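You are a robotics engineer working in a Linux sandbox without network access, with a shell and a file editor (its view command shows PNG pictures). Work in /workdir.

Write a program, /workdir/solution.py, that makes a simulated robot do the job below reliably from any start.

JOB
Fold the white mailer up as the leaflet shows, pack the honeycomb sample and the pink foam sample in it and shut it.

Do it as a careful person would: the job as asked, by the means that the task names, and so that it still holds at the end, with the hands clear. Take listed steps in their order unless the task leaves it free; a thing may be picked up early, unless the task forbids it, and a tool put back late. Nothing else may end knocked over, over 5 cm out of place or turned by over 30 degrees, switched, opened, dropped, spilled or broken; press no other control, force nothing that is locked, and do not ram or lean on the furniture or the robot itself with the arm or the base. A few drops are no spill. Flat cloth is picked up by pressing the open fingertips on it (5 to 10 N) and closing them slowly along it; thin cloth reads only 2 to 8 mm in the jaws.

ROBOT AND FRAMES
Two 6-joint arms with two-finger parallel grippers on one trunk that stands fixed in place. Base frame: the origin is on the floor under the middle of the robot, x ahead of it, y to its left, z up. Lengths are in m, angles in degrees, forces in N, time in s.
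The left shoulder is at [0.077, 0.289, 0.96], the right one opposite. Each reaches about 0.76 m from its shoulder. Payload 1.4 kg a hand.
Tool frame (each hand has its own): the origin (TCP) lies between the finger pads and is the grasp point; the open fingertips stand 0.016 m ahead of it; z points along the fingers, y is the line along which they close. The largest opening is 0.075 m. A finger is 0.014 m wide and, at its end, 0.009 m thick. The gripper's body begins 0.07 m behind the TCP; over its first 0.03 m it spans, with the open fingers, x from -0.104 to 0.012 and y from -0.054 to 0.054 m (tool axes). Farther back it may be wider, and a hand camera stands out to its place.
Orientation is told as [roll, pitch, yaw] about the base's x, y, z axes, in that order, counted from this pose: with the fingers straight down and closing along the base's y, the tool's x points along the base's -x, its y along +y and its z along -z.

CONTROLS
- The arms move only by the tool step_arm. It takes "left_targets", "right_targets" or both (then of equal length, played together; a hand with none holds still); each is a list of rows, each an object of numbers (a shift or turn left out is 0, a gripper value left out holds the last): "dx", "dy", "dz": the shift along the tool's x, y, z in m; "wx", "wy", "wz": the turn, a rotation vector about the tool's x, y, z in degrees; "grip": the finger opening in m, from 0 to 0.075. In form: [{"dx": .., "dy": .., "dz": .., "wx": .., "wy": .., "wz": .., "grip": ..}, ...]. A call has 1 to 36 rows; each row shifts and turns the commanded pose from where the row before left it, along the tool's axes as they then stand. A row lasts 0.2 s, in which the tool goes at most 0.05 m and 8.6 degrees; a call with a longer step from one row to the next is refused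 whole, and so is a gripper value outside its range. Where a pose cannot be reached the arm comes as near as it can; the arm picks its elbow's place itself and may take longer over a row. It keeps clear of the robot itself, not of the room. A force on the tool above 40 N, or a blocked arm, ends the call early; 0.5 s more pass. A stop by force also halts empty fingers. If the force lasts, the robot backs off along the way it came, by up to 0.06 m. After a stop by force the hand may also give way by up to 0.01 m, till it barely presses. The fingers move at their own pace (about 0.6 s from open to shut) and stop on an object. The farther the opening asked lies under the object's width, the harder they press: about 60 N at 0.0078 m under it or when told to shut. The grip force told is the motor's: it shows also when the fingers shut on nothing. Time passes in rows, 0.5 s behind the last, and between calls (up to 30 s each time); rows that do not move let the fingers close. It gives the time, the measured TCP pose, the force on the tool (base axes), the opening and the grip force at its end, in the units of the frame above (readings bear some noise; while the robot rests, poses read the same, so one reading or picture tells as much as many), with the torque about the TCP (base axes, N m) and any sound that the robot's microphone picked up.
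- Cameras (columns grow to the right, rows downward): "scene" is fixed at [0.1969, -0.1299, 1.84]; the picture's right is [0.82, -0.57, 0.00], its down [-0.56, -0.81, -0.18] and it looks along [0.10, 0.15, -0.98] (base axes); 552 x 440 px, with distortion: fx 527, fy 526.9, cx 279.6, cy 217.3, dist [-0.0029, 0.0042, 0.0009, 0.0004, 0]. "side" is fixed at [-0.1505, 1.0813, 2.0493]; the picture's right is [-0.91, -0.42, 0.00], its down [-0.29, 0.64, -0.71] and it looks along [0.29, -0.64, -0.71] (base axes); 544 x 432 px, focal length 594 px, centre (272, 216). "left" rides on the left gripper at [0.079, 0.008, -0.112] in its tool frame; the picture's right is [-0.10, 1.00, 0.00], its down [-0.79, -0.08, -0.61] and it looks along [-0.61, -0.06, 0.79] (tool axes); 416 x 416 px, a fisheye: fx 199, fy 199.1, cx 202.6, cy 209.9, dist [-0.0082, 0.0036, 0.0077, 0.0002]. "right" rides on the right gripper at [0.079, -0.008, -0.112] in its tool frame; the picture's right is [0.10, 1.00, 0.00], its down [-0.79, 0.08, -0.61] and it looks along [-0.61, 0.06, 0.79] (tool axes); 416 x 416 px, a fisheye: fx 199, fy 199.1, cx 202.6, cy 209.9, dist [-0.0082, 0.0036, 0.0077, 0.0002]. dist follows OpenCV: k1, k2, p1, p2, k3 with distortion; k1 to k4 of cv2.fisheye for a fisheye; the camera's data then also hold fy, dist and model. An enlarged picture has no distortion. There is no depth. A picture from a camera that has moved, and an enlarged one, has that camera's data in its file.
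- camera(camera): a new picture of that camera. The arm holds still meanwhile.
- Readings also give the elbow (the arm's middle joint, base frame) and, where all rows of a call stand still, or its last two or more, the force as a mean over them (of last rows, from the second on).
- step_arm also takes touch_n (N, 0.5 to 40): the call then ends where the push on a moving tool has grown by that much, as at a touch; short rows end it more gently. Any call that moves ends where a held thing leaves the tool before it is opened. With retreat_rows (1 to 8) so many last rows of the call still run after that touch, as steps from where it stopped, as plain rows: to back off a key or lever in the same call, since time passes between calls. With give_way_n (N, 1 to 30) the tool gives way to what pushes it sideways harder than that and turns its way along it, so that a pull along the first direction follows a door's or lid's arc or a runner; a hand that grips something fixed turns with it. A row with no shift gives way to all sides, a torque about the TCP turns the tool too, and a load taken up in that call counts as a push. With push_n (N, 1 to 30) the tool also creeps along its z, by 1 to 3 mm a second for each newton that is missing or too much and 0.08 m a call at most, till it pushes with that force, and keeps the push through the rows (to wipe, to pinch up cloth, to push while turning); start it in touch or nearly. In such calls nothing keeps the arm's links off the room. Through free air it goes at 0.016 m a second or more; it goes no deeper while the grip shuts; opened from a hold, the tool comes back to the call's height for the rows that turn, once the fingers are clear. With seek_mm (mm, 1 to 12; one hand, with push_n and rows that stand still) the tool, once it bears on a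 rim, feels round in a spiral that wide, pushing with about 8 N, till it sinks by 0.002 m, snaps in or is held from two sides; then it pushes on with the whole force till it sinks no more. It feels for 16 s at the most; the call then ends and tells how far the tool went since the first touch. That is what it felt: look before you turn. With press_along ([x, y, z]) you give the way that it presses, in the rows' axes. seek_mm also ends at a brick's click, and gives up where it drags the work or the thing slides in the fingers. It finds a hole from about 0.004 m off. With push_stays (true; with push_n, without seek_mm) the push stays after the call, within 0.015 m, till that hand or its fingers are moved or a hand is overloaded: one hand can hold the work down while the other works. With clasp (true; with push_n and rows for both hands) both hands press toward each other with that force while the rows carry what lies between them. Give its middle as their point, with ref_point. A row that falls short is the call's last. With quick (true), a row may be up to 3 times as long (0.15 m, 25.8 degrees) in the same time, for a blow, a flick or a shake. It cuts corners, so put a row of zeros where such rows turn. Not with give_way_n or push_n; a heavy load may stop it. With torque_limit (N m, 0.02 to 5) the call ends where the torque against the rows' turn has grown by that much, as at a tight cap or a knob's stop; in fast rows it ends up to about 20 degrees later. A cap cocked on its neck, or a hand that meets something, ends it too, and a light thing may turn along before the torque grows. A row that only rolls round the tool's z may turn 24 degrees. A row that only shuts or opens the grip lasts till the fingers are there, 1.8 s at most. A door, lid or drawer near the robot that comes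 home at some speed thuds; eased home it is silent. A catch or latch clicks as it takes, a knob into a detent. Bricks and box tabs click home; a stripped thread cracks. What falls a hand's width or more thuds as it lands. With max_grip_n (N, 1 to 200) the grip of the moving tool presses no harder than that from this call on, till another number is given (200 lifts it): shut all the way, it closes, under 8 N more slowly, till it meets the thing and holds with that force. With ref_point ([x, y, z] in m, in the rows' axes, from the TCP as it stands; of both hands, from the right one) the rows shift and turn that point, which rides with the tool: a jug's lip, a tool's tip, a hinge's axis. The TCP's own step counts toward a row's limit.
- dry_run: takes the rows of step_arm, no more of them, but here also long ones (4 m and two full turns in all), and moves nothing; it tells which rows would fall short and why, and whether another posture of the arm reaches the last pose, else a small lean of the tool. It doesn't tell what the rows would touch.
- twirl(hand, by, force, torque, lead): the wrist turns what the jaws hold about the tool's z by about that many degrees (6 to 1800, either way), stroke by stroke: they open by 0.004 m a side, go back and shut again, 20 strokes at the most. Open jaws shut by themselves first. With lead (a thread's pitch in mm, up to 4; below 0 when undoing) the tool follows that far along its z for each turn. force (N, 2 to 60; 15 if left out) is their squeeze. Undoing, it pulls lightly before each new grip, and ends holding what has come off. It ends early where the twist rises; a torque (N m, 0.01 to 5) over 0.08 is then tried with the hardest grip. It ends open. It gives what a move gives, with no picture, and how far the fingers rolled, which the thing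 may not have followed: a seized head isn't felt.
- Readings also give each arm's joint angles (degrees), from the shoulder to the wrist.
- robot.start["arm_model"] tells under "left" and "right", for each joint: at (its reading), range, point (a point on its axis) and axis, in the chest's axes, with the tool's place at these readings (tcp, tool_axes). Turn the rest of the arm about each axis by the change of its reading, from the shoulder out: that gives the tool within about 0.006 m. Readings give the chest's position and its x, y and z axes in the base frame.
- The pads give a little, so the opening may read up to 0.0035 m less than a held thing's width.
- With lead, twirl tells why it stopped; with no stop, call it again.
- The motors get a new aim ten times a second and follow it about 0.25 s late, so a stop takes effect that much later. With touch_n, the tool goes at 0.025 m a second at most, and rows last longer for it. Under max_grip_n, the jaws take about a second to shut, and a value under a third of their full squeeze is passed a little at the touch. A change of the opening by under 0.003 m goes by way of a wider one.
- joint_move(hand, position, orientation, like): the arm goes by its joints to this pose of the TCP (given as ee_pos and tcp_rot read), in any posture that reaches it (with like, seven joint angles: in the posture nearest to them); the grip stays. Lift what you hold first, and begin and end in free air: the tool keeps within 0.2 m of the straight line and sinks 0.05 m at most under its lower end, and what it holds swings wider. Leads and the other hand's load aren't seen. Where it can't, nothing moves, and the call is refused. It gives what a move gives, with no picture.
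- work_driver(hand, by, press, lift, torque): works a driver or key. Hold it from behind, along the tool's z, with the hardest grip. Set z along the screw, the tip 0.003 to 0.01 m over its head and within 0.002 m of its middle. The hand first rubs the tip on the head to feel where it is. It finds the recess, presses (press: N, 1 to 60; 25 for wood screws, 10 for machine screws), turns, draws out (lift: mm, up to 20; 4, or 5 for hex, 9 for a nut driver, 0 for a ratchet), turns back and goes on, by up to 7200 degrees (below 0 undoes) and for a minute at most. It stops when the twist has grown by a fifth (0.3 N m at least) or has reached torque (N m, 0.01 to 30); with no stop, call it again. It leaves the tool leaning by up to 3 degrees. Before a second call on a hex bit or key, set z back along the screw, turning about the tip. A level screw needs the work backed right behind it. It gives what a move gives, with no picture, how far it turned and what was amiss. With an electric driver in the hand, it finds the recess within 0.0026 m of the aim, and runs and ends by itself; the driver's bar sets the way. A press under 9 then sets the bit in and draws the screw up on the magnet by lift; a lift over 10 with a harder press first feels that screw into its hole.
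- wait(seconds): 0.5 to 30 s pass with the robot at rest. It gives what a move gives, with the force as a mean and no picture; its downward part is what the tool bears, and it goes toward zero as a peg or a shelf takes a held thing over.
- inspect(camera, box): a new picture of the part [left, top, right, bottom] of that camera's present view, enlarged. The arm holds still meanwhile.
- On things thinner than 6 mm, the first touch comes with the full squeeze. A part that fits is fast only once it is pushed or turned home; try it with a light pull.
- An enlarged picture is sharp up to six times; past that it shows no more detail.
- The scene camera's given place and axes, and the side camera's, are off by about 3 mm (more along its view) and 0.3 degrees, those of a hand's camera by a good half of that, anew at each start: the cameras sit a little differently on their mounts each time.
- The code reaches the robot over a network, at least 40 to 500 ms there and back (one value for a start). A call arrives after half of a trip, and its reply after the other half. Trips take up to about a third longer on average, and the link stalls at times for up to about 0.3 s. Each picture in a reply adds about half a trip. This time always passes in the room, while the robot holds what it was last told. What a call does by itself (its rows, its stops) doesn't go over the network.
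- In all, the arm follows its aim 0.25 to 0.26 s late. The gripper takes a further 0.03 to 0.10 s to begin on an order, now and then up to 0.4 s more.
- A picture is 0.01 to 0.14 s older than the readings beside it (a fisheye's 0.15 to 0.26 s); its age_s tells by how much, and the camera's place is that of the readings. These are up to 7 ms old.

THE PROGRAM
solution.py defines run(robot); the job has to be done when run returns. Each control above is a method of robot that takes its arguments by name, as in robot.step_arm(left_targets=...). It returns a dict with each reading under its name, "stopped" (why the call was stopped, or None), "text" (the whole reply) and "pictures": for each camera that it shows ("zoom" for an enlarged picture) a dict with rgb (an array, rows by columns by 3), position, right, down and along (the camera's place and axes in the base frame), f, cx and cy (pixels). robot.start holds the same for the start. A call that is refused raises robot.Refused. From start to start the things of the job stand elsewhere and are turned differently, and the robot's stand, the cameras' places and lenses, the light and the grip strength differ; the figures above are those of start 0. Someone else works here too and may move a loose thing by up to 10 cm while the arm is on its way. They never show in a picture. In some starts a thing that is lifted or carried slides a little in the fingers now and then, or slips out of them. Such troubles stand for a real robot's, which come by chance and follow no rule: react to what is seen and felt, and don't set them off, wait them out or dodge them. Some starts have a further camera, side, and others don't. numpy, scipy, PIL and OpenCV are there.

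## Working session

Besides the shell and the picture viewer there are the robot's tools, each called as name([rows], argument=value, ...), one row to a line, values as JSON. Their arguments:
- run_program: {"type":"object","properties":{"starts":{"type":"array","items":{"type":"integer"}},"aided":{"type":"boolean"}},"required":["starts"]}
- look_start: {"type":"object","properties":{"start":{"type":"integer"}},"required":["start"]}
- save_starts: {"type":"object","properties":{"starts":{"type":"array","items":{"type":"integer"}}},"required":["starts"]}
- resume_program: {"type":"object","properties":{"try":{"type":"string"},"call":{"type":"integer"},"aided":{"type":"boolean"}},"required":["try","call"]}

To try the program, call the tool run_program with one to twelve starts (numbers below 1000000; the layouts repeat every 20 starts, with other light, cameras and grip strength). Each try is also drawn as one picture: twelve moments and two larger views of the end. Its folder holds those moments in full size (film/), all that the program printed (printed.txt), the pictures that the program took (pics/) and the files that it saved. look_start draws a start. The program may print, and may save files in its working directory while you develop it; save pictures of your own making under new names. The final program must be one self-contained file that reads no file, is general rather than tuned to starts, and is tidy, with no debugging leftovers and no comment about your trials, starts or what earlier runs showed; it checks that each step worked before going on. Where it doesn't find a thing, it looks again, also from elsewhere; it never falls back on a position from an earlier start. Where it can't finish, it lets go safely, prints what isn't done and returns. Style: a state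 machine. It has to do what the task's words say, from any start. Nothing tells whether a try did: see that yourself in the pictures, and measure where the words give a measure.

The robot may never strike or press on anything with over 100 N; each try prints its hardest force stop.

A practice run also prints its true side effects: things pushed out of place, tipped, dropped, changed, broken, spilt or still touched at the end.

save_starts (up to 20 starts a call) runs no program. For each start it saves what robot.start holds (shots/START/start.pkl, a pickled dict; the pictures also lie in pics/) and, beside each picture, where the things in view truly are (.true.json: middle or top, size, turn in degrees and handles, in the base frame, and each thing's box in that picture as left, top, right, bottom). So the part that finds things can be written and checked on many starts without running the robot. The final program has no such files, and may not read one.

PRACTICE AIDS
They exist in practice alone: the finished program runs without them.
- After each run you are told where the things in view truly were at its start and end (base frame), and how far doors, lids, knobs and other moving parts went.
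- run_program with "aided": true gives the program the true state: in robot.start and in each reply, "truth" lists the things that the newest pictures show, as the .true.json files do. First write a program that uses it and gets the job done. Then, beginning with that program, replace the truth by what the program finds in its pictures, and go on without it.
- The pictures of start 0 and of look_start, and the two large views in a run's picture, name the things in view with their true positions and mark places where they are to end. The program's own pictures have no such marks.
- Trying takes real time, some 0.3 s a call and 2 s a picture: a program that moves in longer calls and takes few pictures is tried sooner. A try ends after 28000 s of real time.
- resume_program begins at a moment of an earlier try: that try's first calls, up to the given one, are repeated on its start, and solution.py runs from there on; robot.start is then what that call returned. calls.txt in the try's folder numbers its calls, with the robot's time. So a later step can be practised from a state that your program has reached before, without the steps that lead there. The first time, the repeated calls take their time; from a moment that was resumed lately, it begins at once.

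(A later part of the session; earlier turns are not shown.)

```bash
cd /workdir && cat src/b_see.py src/d_eyes.py
```

```text
# ---------------------------------------------------------------- seeing

TINTS = {'card': (0, 0), 'table': (0.21, 0.10), 'honeycomb': (-0.34, 0.49), 'foam': (-0.25, -0.09)}  # log G/R, G/B
SAMPLE_HALF = np.array([50, 27])
SAMPLE_HEIGHT = {'honeycomb': 18, 'foam': 17}


def picture_pose(picture):
    return np.array(picture['position']), square_up([picture[axis] for axis in ('right', 'down', 'along')])


def ramp(x, low, high):
    return np.clip((x - low) / (high - low), 0, 1)


class View:
    """A picture sorted by colour, its camera's pose, and the doubt in that pose (m, radians)."""

    def __init__(self, picture, lens, axes, doubt):
        self.picture, self.lens, self.axes, self.doubt = picture, lens, axes, np.repeat(doubt, 3)
        red, green, blue = cv2.split(cv2.GaussianBlur(picture['rgb'].astype(np.float32), (0, 0), 0.6) + 1)
        tint = np.log(np.dstack([green / red, green / blue]))
        table = (tint.sum(2) > 0.2) & (np.abs(tint[..., 0] - tint[..., 1] - 0.1) < 0.35) & (green > 45)
        table = cv2.erode(table.astype(np.uint8), np.ones((5, 5))) > 0
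        cast, level = (np.median(tint[table], 0) - TINTS['table'], np.median(green[table])) if table.any() else (0, 120)
        tint = tint - cast * ramp(green, 256, 240)[..., None]
        self.red, self.light = red, green / level
        self.brown = cv2.GaussianBlur((tint[..., 1] - tint[..., 0]) * ramp(self.light, 0.2, 0.4), (0, 0), 0.8)
        self.maps = {name: (ramp(norm(tint - colour), 0.1 + 0.3 * norm(colour), 0.05 + 0.2 * norm(colour))
                            * ramp(self.light, 0.3, 0.45)).astype(np.float32) for name, colour in TINTS.items()}
        self.maps['card'] = (ramp(norm(tint), 0.17, 0.1) * ramp(self.light, 0.65, 0.9)).astype(np.float32)
        self.solid = (ramp(norm(tint), 0.2, 0.12) * ramp(self.light, 0.4, 0.55)
                      * interp(self.light, [0.6, 1.2], [2, 1])).astype(np.float32)

    def project(self, points):
        c, q = self.picture, (points - self.lens) @ self.axes
        if c.get('model') == 'fisheye':
            off_axis = norm(q[..., :2]) + 1e-9
            angle = np.arctan2(off_axis, q[..., 2])
            xy = q[..., :2] * (angle * np.polyval([*c['dist'][::-1], 1], angle ** 2) / off_axis)[..., None]
        else:
            xy = q[..., :2] / np.maximum(q[..., 2:], 1e-3)
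        return xy * [c['f'], c.get('fy', c['f'])] + [c['cx'], c['cy']]

    @staticmethod
    def read(image, pixels):
        if not pixels.size:
            return np.zeros(pixels.shape[:-1])
        rows = pixels.astype(np.float32).reshape(-1, *pixels.shape[-2:])
        return cv2.remap(image, rows, None, cv2.INTER_LINEAR).reshape(pixels.shape[:-1])


def rim_of(outline, spacing=6):
    """Points along a convex outline, and the outward normal at each."""
    corners = np.array([(*corner, 0) for corner in outline], float)
    points, normals = [], []
    for a, b in zip(corners, np.roll(corners, -1, 0)):
        count, out = int(norm(b - a) / spacing), unit(np.cross(b - a, UP))
        points += [a + (b - a) * (k + 0.5) / count for k in range(count)]
        normals += [out * np.sign(out @ (a - corners.mean(0)))] * count
    return np.array(points), np.array(normals)


def lineage(name):
    return [name] + lineage(PANELS[name].parent) if name else []


def inside(rim, normals, spots):
    """Whether each spot lies within a convex rim."""
    sides = np.r_[True, norm(np.diff(normals, axis=0)) > 1e-6]
    return (spots @ normals[sides].T <= (rim * normals).sum(1)[sides]).all(1)


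RIMS = [rim_of(panel.outline) for panel in PANELS.values()]
OWNER = np.concatenate([[i] * len(points) for i, (points, _) in enumerate(RIMS)])
HANGS_ON = np.array([[fold in lineage(name) for fold in PANELS] for name in PANELS])
CUT = ~np.any([inside(*rim, np.vstack([points + normals / 2 for points, normals in RIMS])) for rim in RIMS], 0)


class Shape:
    """The mailer's panels and their rims in the base frame."""

    def __init__(self, mailer):
        self.origin = mailer.origin
        self.frames = [(mailer.R @ R, mailer.point(t)) for R, t in (panel_frame(name, mailer.folds) for name in PANELS)]
        self.points = np.vstack([points @ R.T / 1000 + t for (points, _), (R, t) in zip(RIMS, self.frames)])
        self.outward = np.vstack([normals @ R.T for (_, normals), (R, _) in zip(RIMS, self.frames)])
        self.faces = np.array([R[:, 2] for R, _ in self.frames])[OWNER]

    def motions(self):
        """How each rim point moves with x, y, yaw and each fold."""
        axes = np.array([R @ [*panel.axis, 0] for panel, (R, _) in zip(PANELS.values(), self.frames)])
        pivots = np.array([R @ [*panel.pivot, 0] / 1000 + t for panel, (R, t) in zip(PANELS.values(), self.frames)])
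        hinges = np.cross(axes, self.points[:, None] - pivots) * HANGS_ON[OWNER][..., None]
        shifts = np.broadcast_to(np.eye(3)[:2], (len(OWNER), 2, 3))
        spin = np.cross(UP, self.points - self.origin)[:, None]
        return np.hstack([shifts, np.radians(spin), np.radians(hinges)])

    def cast(self, lens, points):
        """For the rays from the lens through these points: how far beyond each point (m) the first panel is hit."""
        first = np.full(len(points), np.inf)
        for rim, (R, t) in zip(RIMS, self.frames):
            eye, rays = (lens - t) @ R, (points - lens) @ R
            share = -eye[2] / (rays[:, 2] + 1e-12)
            hit = (share > 0) & (share < first) & inside(*rim, 1000 * (eye + rays * share[:, None]))
            first[hit] = share[hit]
        return (first - 1) * norm(points - lens)


class Edges:
    """The rim points that a view should show, as steps from card to table or as the brown of a cut edge."""

    def __init__(self, view, shape, among=slice(None)):
        index = np.arange(len(OWNER))[among]
        index = index[shape.cast(view.lens, shape.points[index]) > -0.004]
        points, outward, faces = shape.points[index], shape.outward[index], shape.faces[index]
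        sight, along = view.lens - points, np.cross(faces, outward)
        pixel = norm(sight) / view.picture['f']
        facing, flat = (outward * unit(sight)).sum(1), (faces * unit(sight)).sum(1)
        across = unit(np.cross(along, sight))
        margin = across * (3 * pixel * np.sign((across * outward).sum(1)))[:, None]
        points = points + faces * (HALF_CARD / 1000 * np.sign(flat) * (facing < 0))[:, None]
        brown = CUT[index] & (facing > 0.35) & (points[:, 2] > TABLE + 0.01)
        step = (np.abs(flat) > 0.15) & np.isinf(shape.cast(view.lens, points + margin))
        step &= ~brown | (facing * 2 * HALF_CARD / 1000 < 1.5 * pixel)
        pick = np.r_[np.flatnonzero(step), np.flatnonzero(brown)]
        self.view, self.index, self.points, self.brown = view, index[pick], points[pick], np.arange(len(pick)) >= step.sum()
        self.width = (2.5 + facing * HALF_CARD / 1000 / pixel)[pick, None]
        self.pixels = view.project(self.points)
        self.normals = unit((view.project(self.points + 0.001 * along[pick]) - self.pixels)[:, ::-1] * [1, -1])
        self.normals *= np.sign(((view.project(self.points + margin[pick]) - self.pixels) * self.normals).sum(1))[:, None]

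    def slopes(self):
        """How many pixels each point goes outward for a metre's shift along x, y and z."""
        shifted = self.view.project(self.points[:, None] + np.eye(3) * 1e-4)
        return ((shifted - self.pixels[:, None]) * self.normals[:, None]).sum(2) / 1e-4

    def strength(self, steps):
        """How much the picture looks like the edge at these pixel offsets from each point."""
        view = self.view

        def read(image, shift):
            return view.read(image, self.pixels[:, None] + (steps + shift)[..., None] * self.normals[:, None])
        drop = (read(view.red, -0.75) - read(view.red, 0.75)) / 20
        drop *= read(view.solid, -2.5) * read(view.maps['table'], 2.5)
        ridge = read(view.brown, 0) - np.maximum(read(view.brown, -self.width), read(view.brown, self.width))
        return np.maximum(np.where(self.brown[:, None], ridge / 0.1, drop), 0)

    def match(self, spread):
        """Offset of the likeliest edge from each point, and the trust in it."""
        steps = np.arange(-1, 1.01, 1 / 40) * (2 + 2.5 * spread)[:, None]
        strength = self.strength(steps)
        best = np.argmax(strength * np.exp(-0.5 * (steps / (1 + 2 * spread[:, None])) ** 2), 1)[:, None]
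        peak = strength ** 3 * (np.abs(steps - np.take_along_axis(steps, best, 1)) < 2)
        return (peak * steps).sum(1) / (peak.sum(1) + 1e-9), ramp(np.take_along_axis(strength, best, 1)[:, 0], 0.2, 0.6)

    def support(self):
        """For each point, up to 1 if its edge is there and down to -1 if the table shows in place of the card."""
        found = ramp(self.strength(np.arange(-2, 2.1, 0.5)[None]).max(1), 0.2, 0.6)
        around = self.pixels[:, None] + np.array([-3, -1.5, 0, 1.5, 3])[:, None] * self.normals[:, None]
        return 1.15 * found - 0.15 - 0.85 * self.view.read(self.view.maps['table'], around).min(1)


def fit(views, mailer, doubt, rounds=9):
    """Moves the mailer's place and folds, and the cameras, till the model's rims lie on the edges in the views.
    Returns the doubt that is left, and the number of rim points that each view confirms."""
    doubt = np.r_[doubt, np.concatenate([view.doubt for view in views])]
    own = len(doubt) - 6 * len(views)
    moved, spread = np.zeros(len(doubt)), np.eye(len(doubt))
    for _ in range(rounds):
        shape, rows, offsets, trusts, noises = Shape(mailer), [], [], [], []
        motions = shape.motions()
        for i, view in enumerate(views):
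            edges = Edges(view, shape)
            row, slopes = np.zeros((len(edges.index), len(doubt))), edges.slopes()
            row[:, :own] = np.einsum('nkj,nj->nk', motions[edges.index], slopes)
            row[:, own + 6 * i:own + 6 * i + 6] = np.hstack([-slopes, np.cross(slopes, edges.points - view.lens)])
            row *= doubt
            reach = np.minimum(np.sqrt(((row @ spread) * row).sum(1)), 14)
            offset, trust = edges.match(reach)
            rows.append(row), offsets.append(offset), trusts.append(trust), noises.append(0.5 + reach / 2)
        J, offset, trust, noise = map(np.concatenate, (rows, offsets, trusts, noises))
        step = np.zeros(len(doubt))
        for power in (1, 1, 1, 2, 2, 2):
            weight = trust / (1 + ((offset - J @ step) / noise) ** 2) ** power / noise ** 2
            left = np.linalg.inv(J.T * weight @ J / 3 + np.eye(len(doubt)))
            step = left @ (J.T @ (weight * offset) / 3 - moved)
        moved, spread = moved + step, 0.35 * spread + 0.65 * left
        change = step * doubt
        mailer.place(mailer.pose + change[:3])
        for name, angle in zip(PANELS, change[3:own]):
            mailer.folds[name] += angle
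        for view, nudge in zip(views, change[own:].reshape(-1, 6)):
            view.lens, view.axes = view.lens + nudge[:3], rot(nudge[3:]) @ view.axes
    agree = np.split(trust * (np.abs(offset - J @ step) < 1), np.cumsum([len(row) for row in rows])[:-1])
    return (np.sqrt(np.diag(left)) * doubt)[:own], [part.sum() for part in agree]


def search(probes, centre, spans, steps):
    """The place (x, y, yaw) near the centre at which the probes agree best with the pictures, and how well.
    A probe is a view, a map of it, points in mm and the weight of the map at each point."""
    spans, steps = np.array(spans, float), np.array(steps, float)
    while True:
        xs, ys, yaws = (c + np.arange(-(span // step), span // step + 1) * step
                        for c, span, step in zip(centre, spans, steps))
        origins = np.array([(x, y, TABLE) for x in xs for y in ys])
        scores = np.array([sum(view.read(image, view.project(origins[:, None] + points @ turn(z=yaw).T / 1000)) @ weights
                               for view, image, points, weights in probes) for yaw in yaws])
        k, i = np.unravel_index(scores.argmax(), scores.shape)
        centre = np.array([*origins[i, :2], yaws[k]])
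        if steps[0] < 0.001:
            return centre, scores[k, i]
        spans, steps = steps * 1.01, steps / 3


def mailer_probes(views, mailer):
    """Card lies just inside the mailer's outline as each view sees it, and the table just outside."""
    shape, probes = Shape(mailer), []
    for view in views:
        edges = Edges(view, shape)
        index = edges.index[~edges.brown][::3]
        points = np.vstack([shape.points[index] + shape.outward[index] * mm / 1000 for mm in (-14, -4, 4, 14)])
        weights = np.repeat([1, 1, -1, -1], len(index)) / (len(points) + 1) / len(views)
        probes.append((view, view.maps['card'] - view.maps['table'], mailer.local(points), weights))
    return probes


def edges_of(views, mailer, names=PANELS):
    shape, among = Shape(mailer), np.isin(OWNER, [list(PANELS).index(name) for name in names])
    return [Edges(view, shape, among) for view in views]


def scan(views, mailer, name, unsure):
    """Tries a fold at all its angles, and takes the best if the views clearly favour it over the present one.
    Edges that the other panels account for do not count."""
    shares = {name: 0.55, name.replace('inner', 'top'): 0.45} if name.endswith('inner') else {name: 1}
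    moving = [panel for panel in PANELS if name in lineage(panel)]
    loose = set(unsure) & set(moving) - {name}
    names = [panel for panel in moving if not loose & set(lineage(panel))]
    present = sum(mailer.folds[fold] for fold in shares)
    taken = [edges.pixels[edges.support() > 0.5] for edges in edges_of(views, mailer, set(PANELS) - set(moving))]

    def score(angle):
        trial = Mailer(mailer.pose, mailer.folds | {fold: angle * share for fold, share in shares.items()})
        total = -interp(abs(angle - present), [0, 25], [0, 4])
        for edges, pixels in zip(edges_of(views, trial, names), taken):
            total += np.minimum(edges.support(), norm(edges.pixels[:, None] - pixels).min(1, initial=9) > 4).sum()
        return total
    most = 60 if name == 'base' else 181 if len(shares) > 1 else 125
    best = max(np.r_[present, 0:most:3 * len(shares)], key=score)
    if best != present:
        mailer.folds.update({fold: best * share for fold, share in shares.items()})


def track(views, mailer, unsure, reach):
    """Finds the mailer within a reach (m) of its last place, and then its folds. Returns the mean support."""
    spans, steps = np.array([1, 1, 300]) * reach, np.array([1, 1, 400]) * reach / 6
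    mailer.place(search(mailer_probes(views, mailer), mailer.pose, spans, steps)[0])
    poses = [(view.lens, view.axes) for view in views]
    for _ in range(2):
        for name in PANELS:
            if name in unsure and not name.endswith('top'):
                scan(views, mailer, name, unsure)
        for view, pose in zip(views, poses):
            view.lens, view.axes = pose
        fit(views, mailer, np.r_[0.004, 0.004, 1.5, [5 if name in unsure else 3 * (name != 'base') for name in PANELS]])
    return np.concatenate([edges.support() for edges in edges_of(views, mailer)]).mean()


def sample_probes(views, name, floor):
    """A sample's colour lies just inside its outline, and not just outside."""
    rim, outward = rim_of(oblong(-SAMPLE_HALF[0], SAMPLE_HALF[0], -SAMPLE_HALF[1], SAMPLE_HALF[1]), 17)
    layers = [(-10, 1), (-2, 1), (-2, 0), (2, 0), (2, 1), (10, 1)]
    points = np.vstack([rim + outward * mm + UP * (floor + SAMPLE_HEIGHT[name] * top) for mm, top in layers])
    weights = np.repeat([-np.sign(mm) for mm, _ in layers], len(rim)) / len(points) / len(views)
    return [(view, view.maps[name] - np.maximum(view.maps['table'], view.maps['card']), points, weights)
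            for view in views]

# ---------------------------------------------------------------- the cameras

ERROR_SIZES = np.array([0.03] * 6 + [0.002] * 3 + [0.003] * 3 + [0.002] * 3 + [0.004] * 3)
FIXED = np.zeros(3 + len(PANELS))


class Eyes:
    """Takes pictures, and calibrates arms and cameras on the flat blank."""

    def __init__(self, rig):
        self.rig = rig
        self.scene = rig.robot.start['pictures']['scene']
        self.scene_shift, self.scene_turn = np.zeros(3), np.eye(3)
        self.rounds = []

    def hand(self, hand):
        arm = self.rig.arms[hand]
        picture = self.rig.call('camera', camera=hand)['pictures'][hand]
        doubt = (0.008, 0.07) if not self.rounds else (0.001 + 0.0005 * norm(arm.load[:3]), 0.006)
        return View(picture, *arm.lens(arm.posture_in(picture), arm.errors), doubt)

    def overhead(self, centre=None, radius=0.26):
        """The scene camera's whole picture, or an enlarged part round a point."""
        if centre is None:
            picture = self.rig.call('camera', camera='scene')['pictures']['scene']
        else:
            whole = View(self.scene, *picture_pose(self.scene), (0, 0))
            half = radius / norm(centre - whole.lens) * self.scene['f']
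            corners = np.clip(whole.project(centre) + [[-half], [half]], 0, self.scene['rgb'].shape[1::-1])
            picture = self.rig.call('inspect', camera='scene', box=corners.ravel().astype(int).tolist())['pictures']['zoom']
        lens, axes = picture_pose(picture)
        doubt = (0.004, 0.006) if not self.rounds else (0.001, 0.0005)
        return View(picture, lens + self.scene_shift, self.scene_turn @ axes, doubt)

    def sight(self, hand, blank):
        """The arm's posture and its camera's pose in the blank's frame, or None if the blank is not seen well."""
        view = self.hand(hand)
        view.doubt = np.repeat((0.008, 0.03 if self.rounds else 0.07), 3)
        _, (points,) = fit([view], blank, FIXED, rounds=11)
        if points < 80:
            return None
        return hand, self.rig.arms[hand].posture_in(view.picture), blank.local(view.lens), blank.R.T @ view.axes

    def calibrate(self, blank, sightings):
        """Fits the arms' errors and the blank's place to these and earlier sightings. Returns whether they agree."""
        rounds, arms = self.rounds + [(blank.pose, sightings)], self.rig.arms

        def unpack(x):
            errors = x[:36].reshape(2, 18) * ERROR_SIZES
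            errors[:, 16] += 0.02 * x[36]       # the trunk leans under both arms alike
            places = [Frame(pose + shift * [0.01, 0.01, 1]) for (pose, _), shift in zip(rounds, x[37:].reshape(-1, 3))]
            return dict(zip(HANDS, errors)), places

        def misses(x):
            errors, places = unpack(x)
            rows = [x]
            for place, (_, seen) in zip(places, rounds):
                for hand, posture, lens, axes in seen:
                    p, R = arms[hand].lens(posture, errors[hand])
                    twist = rotvec(place.R @ axes @ R.T)
                    lever = R @ arms[hand].mount[1].T @ (TIP - arms[hand].mount[0])
                    rows += [(place.point(lens) - p + np.cross(twist, lever)) / 0.0005, twist / 0.002]
            return np.concatenate(rows)

        result = least_squares(misses, np.zeros(37 + 3 * len(rounds)), loss='soft_l1', f_scale=2, ftol=1e-4)
        if np.percentile(np.abs(result.fun[len(result.x):]), 90) > 4:
            return False
        errors, places = unpack(result.x)
        for hand, arm in arms.items():
            arm.errors = errors[hand]
        blank.place(places[-1].pose)
        self.rounds = rounds
        return True

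    def align_scene(self, blank):
        view = self.overhead(blank.point((0, 70, 0)))
        view.doubt = np.repeat((0.004, 0.008), 3)
        _, (points,) = fit([view], blank, FIXED)
        if points > 60:
            lens, axes = picture_pose(view.picture)
            self.scene_shift, self.scene_turn = view.lens - lens, view.axes @ axes.T

    def measure(self, box, unsure):
        """Finds the mailer's place and folds, near its last place or else farther off. A hand on it hides much."""
        enough = 0.3 if any(arm.load.any() for arm in self.rig.arms.values()) else 0.5
        views, found = [self.hand(hand) for hand in HANDS], []
        for centre, reach in ((box.point((0, 40, 50)), 0.024), (None, 0.15)):
            trial = Mailer(box.pose, box.folds)
            found.append((track([*map(copy, views), self.overhead(centre)], trial, unsure, reach), trial))
            if found[-1][0] > enough:
                break
        support, best = max(found, key=lambda pair: pair[0])
        if support < 0.2:
            raise Trouble('the mailer is not to be seen')
        box.place(best.pose)
        box.folds.update(best.folds)
```

```bash
cd /workdir && cat src/c_arm.py
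```

```text
# ---------------------------------------------------------------- the arms

JOINTS = [0, 1, 3, 4, 5, 6]                             # the readings list a fixed joint too
TIP = np.array([0, 0, 0.016])                           # fingertips in the tool frame
STIFFNESS = np.array([80, 80, 80, 10, 10, 10.0])        # N m per radian of lag behind the command
PLAY = np.radians([0.37, 0.18, 0.05, 0.46, 0.7, 0.6])   # friction, as lag
PLAY_PER_NM = np.radians([0, 0.135, 0.19, 0.35, 0.6, 0])
DROOP = np.radians([0, 0, 0.3, 0, 0.12, 0])
FLEX_PER_NM = np.radians([0, 0.045, 0, 0.4, 0.38, 0])   # give between a motor and its link
SLACK_LOADED = np.radians([0, 0.06, 0, 0.11, 0.11, 0.03])
SLACK_MOVING = np.radians([0.13, 0.06, 0, 0.04, 0.07, 0.06])
MARGINS = np.radians([[3, 3, 23, 3, 3, 3], [-3] * 6])   # kept from the joints' lower and upper ends
HAND_TIPS = np.array([(79, 0, -128), (-85, 35, -105), (-85, -35, -105), (-45, 0, -200)]) / 1000   # camera, body, wrist
TRUNK_CORNER = 0.169, 0.845                             # x and z within which the hands may not be sent
BRISK = dict(step=30, swing=8)


class Trouble(Exception):
    """A step cannot go on as planned."""


def read_pose(reply, hand):
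    R = Rotation.from_euler('xyz', reply[hand + '_tcp_rot'], degrees=True).as_matrix() @ FINGERS_DOWN
    return np.array(reply[hand + '_ee_pos']), R


class Arm:
    """Kinematics of one arm, with its calibration and a model of its soft, sticking joints."""

    def __init__(self, start, hand):
        self.hand = hand
        model = start['arm_model'][hand]
        chest, origin = np.array(start['chest axes']).T, np.array(start['chest position'])
        self.zero = np.radians(model['at'])[JOINTS]
        self.limits = np.radians(model['range'])[JOINTS].T
        self.points = np.array(model['point'])[JOINTS] @ chest.T + origin
        self.axes = unit(np.array(model['axis'])[JOINTS] @ chest.T)
        self.tcp = chest @ model['tcp'] + origin, chest @ square_up(model['tool_axes'])
        p, R = read_pose(start, hand)
        lens, view = picture_pose(start['pictures'][hand])
        self.mount = R.T @ (lens - p), R.T @ view
        self.errors = np.zeros(18)      # joint zeros, camera mount (shift, turn), arm's foot (shift, turn)
        self.heading = np.zeros(6)      # the way each joint moved last
        self.trim = np.zeros(6)
        self.read(start)
        self.restart()

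    def read(self, reply):
        self.angles = reply[self.hand + '_joint angles']
        self.q = self.reading(*read_pose(reply, self.hand))
        self.opening, self.squeeze = reply[self.hand + '_grip_width'] * 1000, reply[self.hand + '_gripper_force']

    def reading(self, p, R):
        return self.inverse(p, R, np.radians(self.angles)[JOINTS], self.limits)[0] - SLACK_MOVING * self.heading

    def restart(self):
        """Takes the present posture as the one wanted, with no load."""
        self.wanted, self.reversal, self.sent = self.q.copy(), self.q.copy(), self.q.copy()
        self.heading, self.load, self.grip = np.zeros(6), np.zeros(6), None
        self.command = self.chain(self.q)[:2]

    def chain(self, q):
        """TCP pose by the readings, and the joints' points and axes."""
        R, t = np.eye(3), np.zeros(3)
        points, axes = np.zeros((6, 3)), np.zeros((6, 3))
        for j in range(6):
            points[j], axes[j] = R @ self.points[j] + t, R @ self.axes[j]
            R = R @ rot(self.axes[j] * (q[j] - self.zero[j]))
            t = points[j] - R @ self.points[j]
        return R @ self.tcp[0] + t, R @ self.tcp[1], points, axes

    def jacobian(self, q):
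        p, R, points, axes = self.chain(q)
        return np.hstack([np.cross(axes, p + R @ TIP - points), axes]).T

    def inverse(self, p, R, q, limits):
        """Readings for a TCP pose, and the miss. At a joint's limit the tool leans, so that the tips keep their place."""
        low, high = limits
        q = np.clip(q, low, high)
        for _ in range(30):
            at, axes_now, points, axes = self.chain(q)
            tip = at + axes_now @ TIP
            miss = np.r_[p + R @ TIP - tip, 0.05 * rotvec(R @ axes_now.T)]
            J = np.hstack([np.cross(axes, tip - points), 0.05 * axes]).T
            for _ in range(2):
                step = np.linalg.solve(J.T @ J + 1e-6 * np.eye(6), J.T @ miss)
                J[:, ((q <= low) & (step < 0)) | ((q >= high) & (step > 0))] = 0
            if np.abs(step).max() < 1e-4:
                break
            q = np.clip(q + step * min(1, 0.3 / np.abs(step).max()), low, high)
        return q, norm(miss)

    def weight(self, q):
        """The torque of the links' weight at each joint."""
        p, R, points, axes = self.chain(q)
        torque = np.zeros(6)
        for last, mass, centre in ((1, 1.0, points[2]), (2, 0.6, (points[2] + points[3]) / 2), (3, 0.5, points[4]),
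                                   (5, 0.8, p + R @ [-0.035, 0, -0.11])):
            arms = (centre - points)[:last + 1]
            torque[:last + 1] += 9.81 * mass * (axes[:last + 1, 1] * arms[:, 0] - axes[:last + 1, 0] * arms[:, 1])
        return torque

    def bend(self, q):
        torque = self.weight(q)
        return FLEX_PER_NM * torque + SLACK_LOADED * np.tanh(torque / 0.03)

    def true_tcp(self, bent, errors):
        p, R = self.chain(bent + errors[:6])[:2]
        foot = rot(errors[15:])
        return self.points[0] + errors[12:15] + foot @ (p - self.points[0]), foot @ R

    def tip(self, q=None):
        """True place of the fingertips and the tool's axes."""
        q = self.q if q is None else q
        p, R = self.true_tcp(q + self.bend(q), self.errors)
        return p + R @ TIP, R

    def lens(self, bent, errors):
        """True place and axes of the hand's camera."""
        p, R = self.true_tcp(bent, errors)
        return p + R @ (self.mount[0] + errors[6:9]), R @ rot(errors[9:12]) @ self.mount[1]

    def posture_in(self, picture):
        lens, view = picture_pose(picture)
        R = view @ self.mount[1].T
        q = self.reading(lens - R @ self.mount[0], R)
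        return q + self.bend(q)

    def solve(self, p, R, seed=None):
        """Readings at which the fingertips are truly at this pose, and by how much they would miss it."""
        seed = self.wanted if seed is None else seed
        foot = rot(self.errors[15:])
        tcp = self.points[0] + foot.T @ (p - R @ TIP - self.errors[12:15] - self.points[0])
        q, miss = self.inverse(tcp, foot.T @ R, seed + self.errors[:6], self.limits + MARGINS + self.errors[:6])
        return q - self.errors[:6] - self.bend(q), miss

    def reaches(self, ways):
        """Whether these waypoints can be reached in turn, clear of the trunk."""
        q = self.wanted
        for target in ways:
            q, miss = self.solve(target.p, target.R, q)
            off_trunk = ((target.p + HAND_TIPS @ target.R.T)[:, ::2] - TRUNK_CORNER).max(1).min()
            if miss > 1e-3 or off_trunk < 0.03:
                return False
        return True

    def bearing(self, p):
        """Direction in degrees and distance from the arm's foot to a point."""
        x, y = (p - self.points[0])[:2]
        return np.degrees(np.arctan2(y, x)), np.hypot(x, y)

    def aim(self, q, load):
        """The pose to command so that the joints come to q while the fingertips exert this load."""
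        moved = q - self.reversal
        going = (moved * self.heading > 0) | (np.abs(moved) > 0.001)
        self.heading[going], self.reversal[going] = np.sign(moved[going]), q[going]
        self.wanted, self.load = q, load
        torque = self.jacobian(q).T @ load
        play = PLAY + PLAY_PER_NM * np.abs(torque - self.weight(q))
        lead = play * self.heading - DROOP + self.trim + torque / STIFFNESS
        self.sent = np.clip(q + lead, self.limits[0] + 0.01, self.limits[1] - 0.01)
        return self.chain(self.sent)[:2]

    def force_for(self, shift):
        """The force at the fingertips that bends the joints by this shift."""
        J = self.jacobian(self.q)[:3]
        return np.linalg.solve(J / STIFFNESS @ J.T + 0.001 * np.eye(3), shift)


class Rig:
    """Moves both arms along waypoints."""

    def __init__(self, robot):
        self.robot = robot
        self.arms = {hand: Arm(robot.start, hand) for hand in HANDS}
        self.clicks = 0

    def call(self, control, **arguments):
        try:
            reply = getattr(self.robot, control)(**arguments)
        except self.robot.Refused as refusal:
            raise Trouble(f'{control} was refused: {refusal}') from refusal
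        if 'left_ee_pos' in reply:
            for arm in self.arms.values():
                arm.read(reply)
        self.clicks += 'click' in reply['text']
        return reply

    def wait(self, seconds):
        self.call('wait', seconds=seconds)

    def grip(self, hand, mm, newtons=200):
        self.call('step_arm', max_grip_n=newtons, **{hand + '_targets': [{'grip': mm / 1000}] + [{}] * 5})
        self.arms[hand].grip = mm

    def resend(self):
        """Sets the commanded poses outright; rows count from them, and a stop resets them."""
        for hand, arm in self.arms.items():
            p, R = arm.command
            angles = Rotation.from_matrix(R @ FINGERS_DOWN).as_euler('xyz', degrees=True)
            self.call('joint_move', hand=hand, position=p.tolist(), orientation=angles.tolist(), like=list(arm.angles))
            arm.grip = None

    def restart(self):
        for arm in self.arms.values():
            arm.restart()
        self.resend()

    def rows_to(self, hand, pose, grip, count):
        arm = self.arms[hand]
        (p0, R0), (p, R) = arm.command, pose
        twist = rotvec(R0.T @ R) / count
        rows = [dict(zip(('dx', 'dy', 'dz', 'wx', 'wy', 'wz'),
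                         np.r_[(R0 @ rot(twist * i)).T @ (p - p0) / count, np.degrees(twist)].tolist()))
                for i in range(count)]
        if grip is not None and grip != arm.grip:
            rows[0]['grip'], arm.grip = float(grip) / 1000, grip
        arm.command = pose
        return rows

    def rows_needed(self, hand, pose):
        p0, R0 = self.arms[hand].command
        return max(1, int(np.ceil(max(norm(pose[0] - p0) / 0.048, norm(rotvec(R0.T @ pose[1])) / 0.146))))

    def send(self, plan, rest):
        """Plays a list of {hand: (commanded pose, grip)}. Card that yields in the jaws counts as lost and ends a
        call; the move then goes on from there."""
        done = stops = 0
        while done < len(plan):
            rows, source = {hand: [] for hand in plan[0]}, []
            while done < len(plan):
                count = max(self.rows_needed(hand, pose) for hand, (pose, _) in plan[done].items())
                if source and len(source) + count + rest > 36:
                    break
                for hand, (pose, grip) in plan[done].items():
                    rows[hand] += self.rows_to(hand, pose, grip, count)
                source += [done] * count
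                done += 1
            still = [{}] * (rest if done == len(plan) else 0)
            reply = self.call('step_arm', **{hand + '_targets': rows[hand] + still for hand in rows})
            if reply['stopped']:
                stops += 1
                if 'held' not in reply['stopped'] or stops > 4:
                    raise Trouble(reply['stopped'])
                row = next(int(word) for word in reply['stopped'].split() if word.isdigit())
                done = source[min(row, len(source)) - 1]
                for hand, (pose, _) in plan[max(done - 1, 0)].items():
                    self.arms[hand].command = pose
                self.resend()
            elif 'out of reach' in reply['text']:
                raise Trouble('a pose was out of reach')

    def move_both(self, paths, step=20, swing=5, rest=2):
        """Moves the hands together, at most step mm and swing degrees a row, and rests some rows at the end."""
        plan = []
        for i in range(max(map(len, paths.values()))):
            legs, count = {}, 1
            for hand, path in paths.items():
                arm, end = self.arms[hand], path[min(i, len(path) - 1)]
                p, R = arm.tip(arm.wanted)
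                twist = rotvec(R.T @ end.R)
                legs[hand] = p, R, arm.load, twist, end
                count = max(count, norm(end.p - p) * 1000 / step, np.degrees(norm(twist)) / swing,
                            norm((end.load - arm.load)[:3]) / 3)
            for k in np.linspace(0, 1, int(np.ceil(count - 0.01)) + 1)[1:]:
                plan.append({})
                for hand, (p, R, load, twist, end) in legs.items():
                    arm = self.arms[hand]
                    q, miss = arm.solve(p + (end.p - p) * k, R @ rot(twist * k))
                    if miss > 0.02:
                        raise Trouble('a pose is out of reach')
                    plan[-1][hand] = arm.aim(q, load + (end.load - load) * k), end.grip
        self.send(plan, rest)

    def move(self, hand, *path, **pace):
        self.move_both({hand: path}, **pace)

    def settle(self, hand, within=1.5):
        """Works off what friction has left of a move through free air."""
        arm = self.arms[hand]
        for _ in range(2):
            if norm(arm.tip()[0] - arm.tip(arm.wanted)[0]) * 1000 < within:
                break
            miss = arm.wanted - arm.q
            short = (np.abs(miss) > 0.002) & (miss * arm.heading > 0)
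            past = (np.abs(miss) > 0.002) & ~short
            arm.trim[short] = np.clip(arm.trim + miss, -0.026, 0.026)[short]
            arm.heading[past], arm.trim[past] = np.sign(miss[past]), 0
            self.send([{hand: (arm.aim(arm.wanted, arm.load), None)}], 2)
        arm.trim[:] = 0

    def follow(self, hand, way_at, stations, most, within, step=5):
        """Pushes along a path against a springy load, adding force (up to most) wherever the fingers lag."""
        arm, extra = self.arms[hand], np.zeros(3)
        for station in stations:
            for _ in range(4):
                target = way_at(station)
                force = target.load[:3] + extra
                force *= min(1, most / (norm(force) + 1e-9))
                self.move(hand, target.pushing(force), step=step)
                miss = target.p - arm.tip()[0]
                extra = force - target.load[:3] + 0.6 * arm.force_for(miss)
                if norm(miss) * 1000 < within:
                    break
```

```bash
cd /workdir && cat src/a_base.py src/z_dev.py; cat lg
```

```text
"""Folds the white mailer, packs the two samples into it and shuts it.

The mailer is modelled as hinged panels. Its place and folds are measured by fitting the model's edges to the
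pictures, and the same fit, on the flat blank, calibrates the arms and cameras. The job is a state machine in which
each state does one step of the leaflet, measures the result and names the state that follows.

The mailer's frame is in mm: u runs to the right, v toward the lid, z up from the table. The base frame is in m.
"""
from collections import Counter, namedtuple
from copy import copy

import cv2
import numpy as np
from numpy import interp
from scipy.optimize import least_squares
from scipy.spatial.transform import Rotation

TABLE = 0.74
UP = np.array([0.0, 0.0, 1.0])
FINGERS_DOWN = np.diag([-1.0, 1.0, -1.0])
HANDS = ('left', 'right')
SIDE = {'left': -1, 'right': 1}
OTHER = {'left': 'right', 'right': 'left'}


# ---------------------------------------------------------------- geometry

def sind(angle):
    return np.sin(np.radians(angle))


def cosd(angle):
    return np.cos(np.radians(angle))


def norm(v):
    return np.linalg.norm(v, axis=-1)


def unit(v):
    return np.asarray(v, float) / (norm(v)[..., None] + 1e-12)


def rot(vector):
    """Rotation matrix of a rotation vector in radians."""
    return cv2.Rodrigues(np.array(vector, float))[0]


def turn(x=0, y=0, z=0):
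    """Rotation matrix of a rotation vector in degrees."""
    return rot(np.radians([x, y, z]))


def rotvec(R):
    return Rotation.from_matrix(R).as_rotvec()


def square_up(columns):
    """The rotation matrix nearest to three rounded axes."""
    u, _, vt = np.linalg.svd(np.array(columns).T)
    return u @ vt


def lean(spin=0, to_u=0, to_v=0):
    """Tool axes in the mailer's frame: fingers down and closing along u, spun, then pointed toward u and v."""
    return turn(to_v, -to_u) @ turn(z=90 + spin) @ FINGERS_DOWN


class Way(namedtuple('Way', 'p R grip load')):
    """A waypoint: place of the fingertips, tool axes, opening in mm (None keeps it), force and moment to exert."""

    def moved(self, shift):
        return self._replace(p=self.p + shift)

    def raised(self, mm):
        return self.moved(UP * mm / 1000)

    def backed(self, mm):
        return self.moved(-self.R[:, 2] * mm / 1000)

    def opened(self, mm):
        return self._replace(grip=mm)

    def pushing(self, force):
        return self._replace(load=np.r_[force, 0, 0, 0])

    def pressing(self, newtons):
        return self.pushing(-newtons * UP)


def way(p, R, grip=None):
    return Way(np.array(p, float), R, grip, np.zeros(6))


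# ---------------------------------------------------------------- the mailer

HALF_CARD = 1.4
Panel = namedtuple('Panel', 'parent pivot axis outline')


def mirrored(outline, u=1, v=1):
    return [(u * a, v * b) for a, b in outline]


def oblong(u0, u1, v0, v1):
    return [(u0, v0), (u1, v0), (u1, v1), (u0, v1)]


def make_panels():
    """The panels as they lie in the flat blank. The base's own fold is its tilt about the back crease."""
    ear = [(95, 54.8), (139, 54.8), (143, 59), (143, 93), (118, 107.3), (95, 109)]
    wing = [(87.2, 114), (96, 115), (104, 118), (113, 124), (122, 133), (130, 145), (137.3, 156.5),
            (137.3, 187.3), (87.2, 204.5)]
    tuck = [(82.8, 209.9), (82.8, 243), (81.5, 251), (76.5, 258), (69, 263), (61, 264.5)]
    panels = {
        'base': Panel(None, (0, 51.5), (-1, 0), oblong(-98.4, 98.4, -51.5, 51.5)),
        'front': Panel('base', (0, -51.5), (-1, 0), oblong(-95, 95, -110.7, -51.5)),
        'back': Panel('base', (0, 51.5), (1, 0), oblong(-95, 95, 51.5, 110.4)),
        'lid': Panel('back', (0, 110.4), (1, 0), oblong(-87.2, 87.2, 110.4, 209.9)),
        'tuck': Panel('lid', (0, 209.9), (1, 0), tuck + mirrored(tuck, -1)[::-1]),
    }
    for hand, s in SIDE.items():
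        for name, parent, u, outline in (
                ('front_ear', 'front', 95, mirrored(ear, 1, -1)),
                ('back_ear', 'back', 95, ear),
                ('outer', 'base', 98.4, oblong(98.4, 157.2, -53.2, 53.2)),
                ('top', f'{hand}_outer', 157.2, oblong(157.2, 164, -49, 49)),
                ('inner', f'{hand}_top', 164, [(164, -49), (222, -46), (222, 46), (164, 49)]),
                ('wing', 'lid', 87.2, wing)):
            panels[f'{hand}_{name}'] = Panel(parent, (s * u, 0), (0, -s), mirrored(outline, s))
    return panels


PANELS = make_panels()


def panel_frame(name, folds):
    """Rotation and shift that take a panel's points from the flat blank into the mailer's frame."""
    if name is None:
        return np.eye(3), UP * HALF_CARD
    panel = PANELS[name]
    R, t = panel_frame(panel.parent, folds)
    fold = turn(*np.multiply(panel.axis, folds.get(name, 0)))
    pivot = np.array([*panel.pivot, 0])
    return R @ fold, t + R @ (pivot - fold @ pivot)


def on(name, folds, u, v, z=0):
    """Where a point of a panel is under these folds; z counts from the card's middle toward its inner face."""
    R, t = panel_frame(name, folds)
    return R @ [u, v, z] + t


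def inward(name, folds):
    """The direction in which a panel moves as it is folded."""
    return panel_frame(name, folds)[0][:, 2]


class Frame:
    """A place on the table (x, y, yaw), with mm as its unit."""

    def __init__(self, pose):
        self.place(pose)

    def place(self, pose):
        self.pose = np.array(pose, float)
        self.origin = np.array([pose[0], pose[1], TABLE])
        self.R = turn(z=pose[2])

    def point(self, p):
        return self.origin + np.asarray(p, float) @ self.R.T / 1000

    def local(self, p):
        return (p - self.origin) @ self.R * 1000

    def way(self, p, R, grip=None, force=(0, 0, 0), moment=(0, 0, 0)):
        return Way(self.point(p), self.R @ R, grip, np.r_[self.R @ force, self.R @ moment])


class Mailer(Frame):
    def __init__(self, pose, folds=None):
        super().__init__(pose)
        self.folds = dict.fromkeys(PANELS, 0.0) | (folds or {})


# ================= DEV ONLY =================
import pickle,sys,traceback,time
np.set_printoptions(precision=1,suppress=True,linewidth=200)
TXT=open('log.txt','w'); USE_TRUTH=False; STOP=None; START=None; ERRSTOP=False; PICS=True; SEE=False; SNAP=()
def say(*a): print(*a,file=TXT,flush=True)
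D=dict(n=0,T={},t=0,gauge=None,looks=0); JOB=None
def short(k):
    w=k.replace('white mailer ','').split()
    if w[0] in SIDE: return w[0]+'_'+('_'.join(w[1:]) if w[-1]=='ear' else w[-1] if w[-1] in('top','wing') else w[1])
    return w[0]
def tiny(k): return ''.join(x[0] for x in k.split('_')).upper() if '_' in k else k[:2]
def tfolds(): return {short(k):t['now'] for k,t in D['T'].items() if 'now' in t}|{'base':D['T']['white mailer']['tilt']}
def tpose(raw=False):
    m=D['T']['white mailer']; x0=np.r_[m['centre'][:2],m['yaw']]; A=tfolds(); O=[(on('base',A,0,0)[:2]/1000,m['centre'][:2])]
    for k,t in D['fresh'].items():
        n=short(k)
        if 'pivot' in t and n.split('_')[-1] not in('ear','wing'): O.append((on(n,A,*PANELS[n].pivot)[:2]/1000,t['pivot'][:2]))
    x=least_squares(lambda x:np.r_[np.concatenate([turn(z=x[2])[:2,:2]@p+x[:2]-q for p,q in O]),(x[2]-x0[2])*.001],x0).x
    return x if raw else gauged(x)
def gauged(x):
    if D['gauge'] is None: return x
    a,b=D['gauge']; return np.r_[b[:2]+turn(z=b[2]-a[2])[:2,:2]@(x-a)[:2],x[2]+b[2]-a[2]]
def take(r):
    if r.get('truth'):
        D['fresh']={t['name']:t for t in r['truth']}; D['T'].update(D['fresh'])
    D['t']=r.get('time',D['t'])
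_call=Rig.call
def call(s,control,**k):
    r=_call(s,control,**k); D['n']+=1; take(r); D['last']=r
    t=[l for l in r['text'].split('\n') if not l.startswith(('left_','right_','chest','time','left joints','right joints','stops so far'))]
    if t and control not in('camera','inspect','joint_move','wait'): say('   !',D['n'],str(t)[:150])
    return r
Rig.call=call
def fstr(F): return ' '.join(f'{tiny(k)}={a:.0f}' for k,a in F.items() if abs(a)>1.5)
def st(tag,*hands):
    b=JOB.box; out=[]
    for h in hands:
        a=JOB.arms[h]; p,R=a.tip(); pw,Rw=a.tip(a.wanted)
        out.append(f'{h[0]}{b.local(p).round().astype(int)} e{((p-pw)@b.R*1000).round().astype(int)} r{np.degrees(norm(rotvec(R@Rw.T))):.0f} f{norm(a.load[:3]):.0f} g{a.opening:.1f}/{D["last"].get(h+"_gripper_force",0):.0f}')
    if D['T']: x=tpose(); out+=[fstr(tfolds()),f'| {b.local(np.r_[x[:2],TABLE])[:2]} {x[2]-b.pose[2]:.1f}']
    say(D['n'],tag,*[' '.join(o.split()).replace('[ ','[') for o in out])
def where():
    f=sys._getframe(2)
    while f.f_code.co_name in('move','move_both','mb'): f=f.f_back
    return f.f_code.co_name[:12]
_mb=Rig.move_both
def mb(s,paths,**k):
    try: _mb(s,paths,**k)
    finally: st(where(),*paths)
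    if where() in SNAP: s.call('camera',camera='left'); s.call('camera',camera='right'); JOB.eyes.overhead(JOB.box.point((0,0,50)),.2)
Rig.move_both=mb
_wait=Rig.wait
def wait(s,t):
    _wait(s,t)
    if t>2: st('waited')
Rig.wait=wait
_cal=Eyes.calibrate
def cal(s,blank,sg):
    p=blank.pose.copy(); t0=time.process_time(); ok=_cal(s,blank,sg); say('cal',ok,len(sg),(blank.pose-p)*[1e3,1e3,1],f'{time.process_time()-t0:.0f}s',*[np.degrees(a.errors[:6]) for a in s.rig.arms.values()])
    if ok and D['T']: D['gauge']=tpose(True),blank.pose.copy()
    return ok
Eyes.calibrate=cal
_fit=fit
def fit(v,m,d,**k):
    r=_fit(v,m,d,**k)
    if not d.any(): say('   fit',round(r[1][0]))
    return r
_search=search
def search(*a):
    p,sc=_search(*a); tr=[(k[:4],(gauged(np.r_[t['centre'][:2],t['yaw']])-p)*[1e3,1e3,1],t['centre'][2],t['tilt']) for k,t in D['T'].items() if k.endswith('sample')]
    say('   search',p.round(3).tolist(),round(sc,2),*(min(tr,key=lambda t:norm(t[1][:2])) if tr else ())); return p,sc
_measure=Eyes.measure
def measure(s,box,unsure):
    D['looks']+=1; prior=box.pose.copy(),dict(box.folds); seen=[]
    if USE_TRUTH and not SEE:
        if PICS: seen=[s.hand(h) for h in HANDS]+[s.overhead(box.point((0,40,50)))]
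    else:
        h,o=s.hand,s.overhead
        s.hand=lambda *a:keep(seen,h(*a)); s.overhead=lambda *a:keep(seen,o(*a))
        try: _measure(s,box,unsure)
        finally: del s.hand,s.overhead
    tr=(tpose(),tfolds(),[short(k) for k in D['fresh']]) if D['T'] else None
    if tr and (SEE or not USE_TRUTH): say('  ERR',(box.pose-tr[0])*[1e3,1e3,1],fstr({k:(box.folds[k]-a)*(abs(box.folds[k]-a)>3) for k,a in tr[1].items()}))
    pickle.dump(dict(state=D['state'],where=sys._getframe(2).f_code.co_name,prior=prior,unsure=unsure,truth=tr,grips=[a.opening for a in s.rig.arms.values()],tips=[a.tip() for a in s.rig.arms.values()],
        views=[(v.picture|{'rgb':cv2.imencode('.png',v.picture['rgb'])[1]},*getattr(v,'first',(v.lens,v.axes)),v.doubt[::3]) for v in seen]),open(f'look{D["n"]:04d}.pkl','wb'))
    if USE_TRUTH: box.place(tr[0]); box.folds.update(tr[1])
    say(D['n'],'LOOK',(box.pose*[1e3,1e3,1]),fstr(box.folds))
_track=track
def track(*a):
    q=_track(*a); say('   track',a[3],round(q,2)); return q
def keep(L,v): v.first=v.lens,v.axes; L.append(v); return v
Eyes.measure=measure
def pack_state(state):
    j=JOB; return pickle.dumps(dict(state=state,visits=j.visits,D={k:v for k,v in D.items() if k!='last'},arms={h:a.__dict__ for h,a in j.arms.items()},clicks=j.rig.clicks,box=(j.box.pose,j.folds),
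        eyes={k:v for k,v in j.eyes.__dict__.items() if k!='rig'}|{'scene':j.eyes.scene|{'rgb':np.zeros(j.eyes.scene['rgb'].shape[:2]+(0,),np.uint8)}},job={k:v for k,v in j.__dict__.items() if k not in('rig','arms','move','eyes','box','folds','views')}))
def unpack_state(robot):
    d=pickle.loads(STATE); j=Job.__new__(Job); j.__dict__.update(d['job']); j.rig=Rig.__new__(Rig); j.rig.robot=robot; j.rig.clicks=d['clicks']; j.arms=j.rig.arms={}
    for h in HANDS: a=j.arms[h]=Arm.__new__(Arm); a.__dict__.update(d['arms'][h])
    j.move=j.rig.move; j.eyes=Eyes.__new__(Eyes); j.eyes.__dict__.update(d['eyes'],rig=j.rig); j.eyes.scene['rgb']=np.zeros(j.eyes.scene['rgb'].shape[:2]+(3,),np.uint8); j.box=Mailer(*d['box']); j.folds=j.box.folds; D.update(d['D'])
    j.visits=d['visits']; j.views=[]
    return j,d['state']
class Halt(Exception): pass
_rec=Job.recover
def rec(s,state):
    say('TROUBLE',sys.exc_info()[1])
    if ERRSTOP: raise Halt()
    return _rec(s,state)
Job.recover=rec
def run(robot):
    global JOB
    if STATE: JOB,state=unpack_state(robot); state=START or state; JOB.rig.resend()
    else: JOB,state=Job(robot),'survey'
    job=JOB; take(robot.start); D['last']=robot.start; n=-9; D['n']+=0
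    try:
        while state and job.visits[state]<MOST_VISITS and not(STOP and state.startswith(STOP)):
            D['state']=state
            if D['n']>n+2: open(f'{D["n"]}_{state.replace(" ","_")}.ck','wb').write(pack_state(state))
            n=D['n']; say('=====',D['n'],state,f't={D["t"]:.0f}')
            state=job.step(state)
        if state: open(f'{D["n"]}_end.ck','wb').write(pack_state(state))
    except Halt: pass
    except Exception: say(traceback.format_exc()); print(traceback.format_exc()[-600:])
    print('END',state,{k:v for k,v in job.visits.items() if v>2})
#!/bin/bash
# lg RUN from to  (drops side-wall angles unless ALL=1)
f=$(ls -d runs/$1 | tail -1)/log.txt
sed -n "/===== .* $2/,/===== .* ${3:-zzz}/p" $f | if [ -z "$ALL" ]; then sed -E 's/ (LBE|RBE|LFE|RFE|LO|RO|LT|RT|LI|RI)=[0-9-]+//g'; else cat; fi | cut -c1-${W:-190}
```

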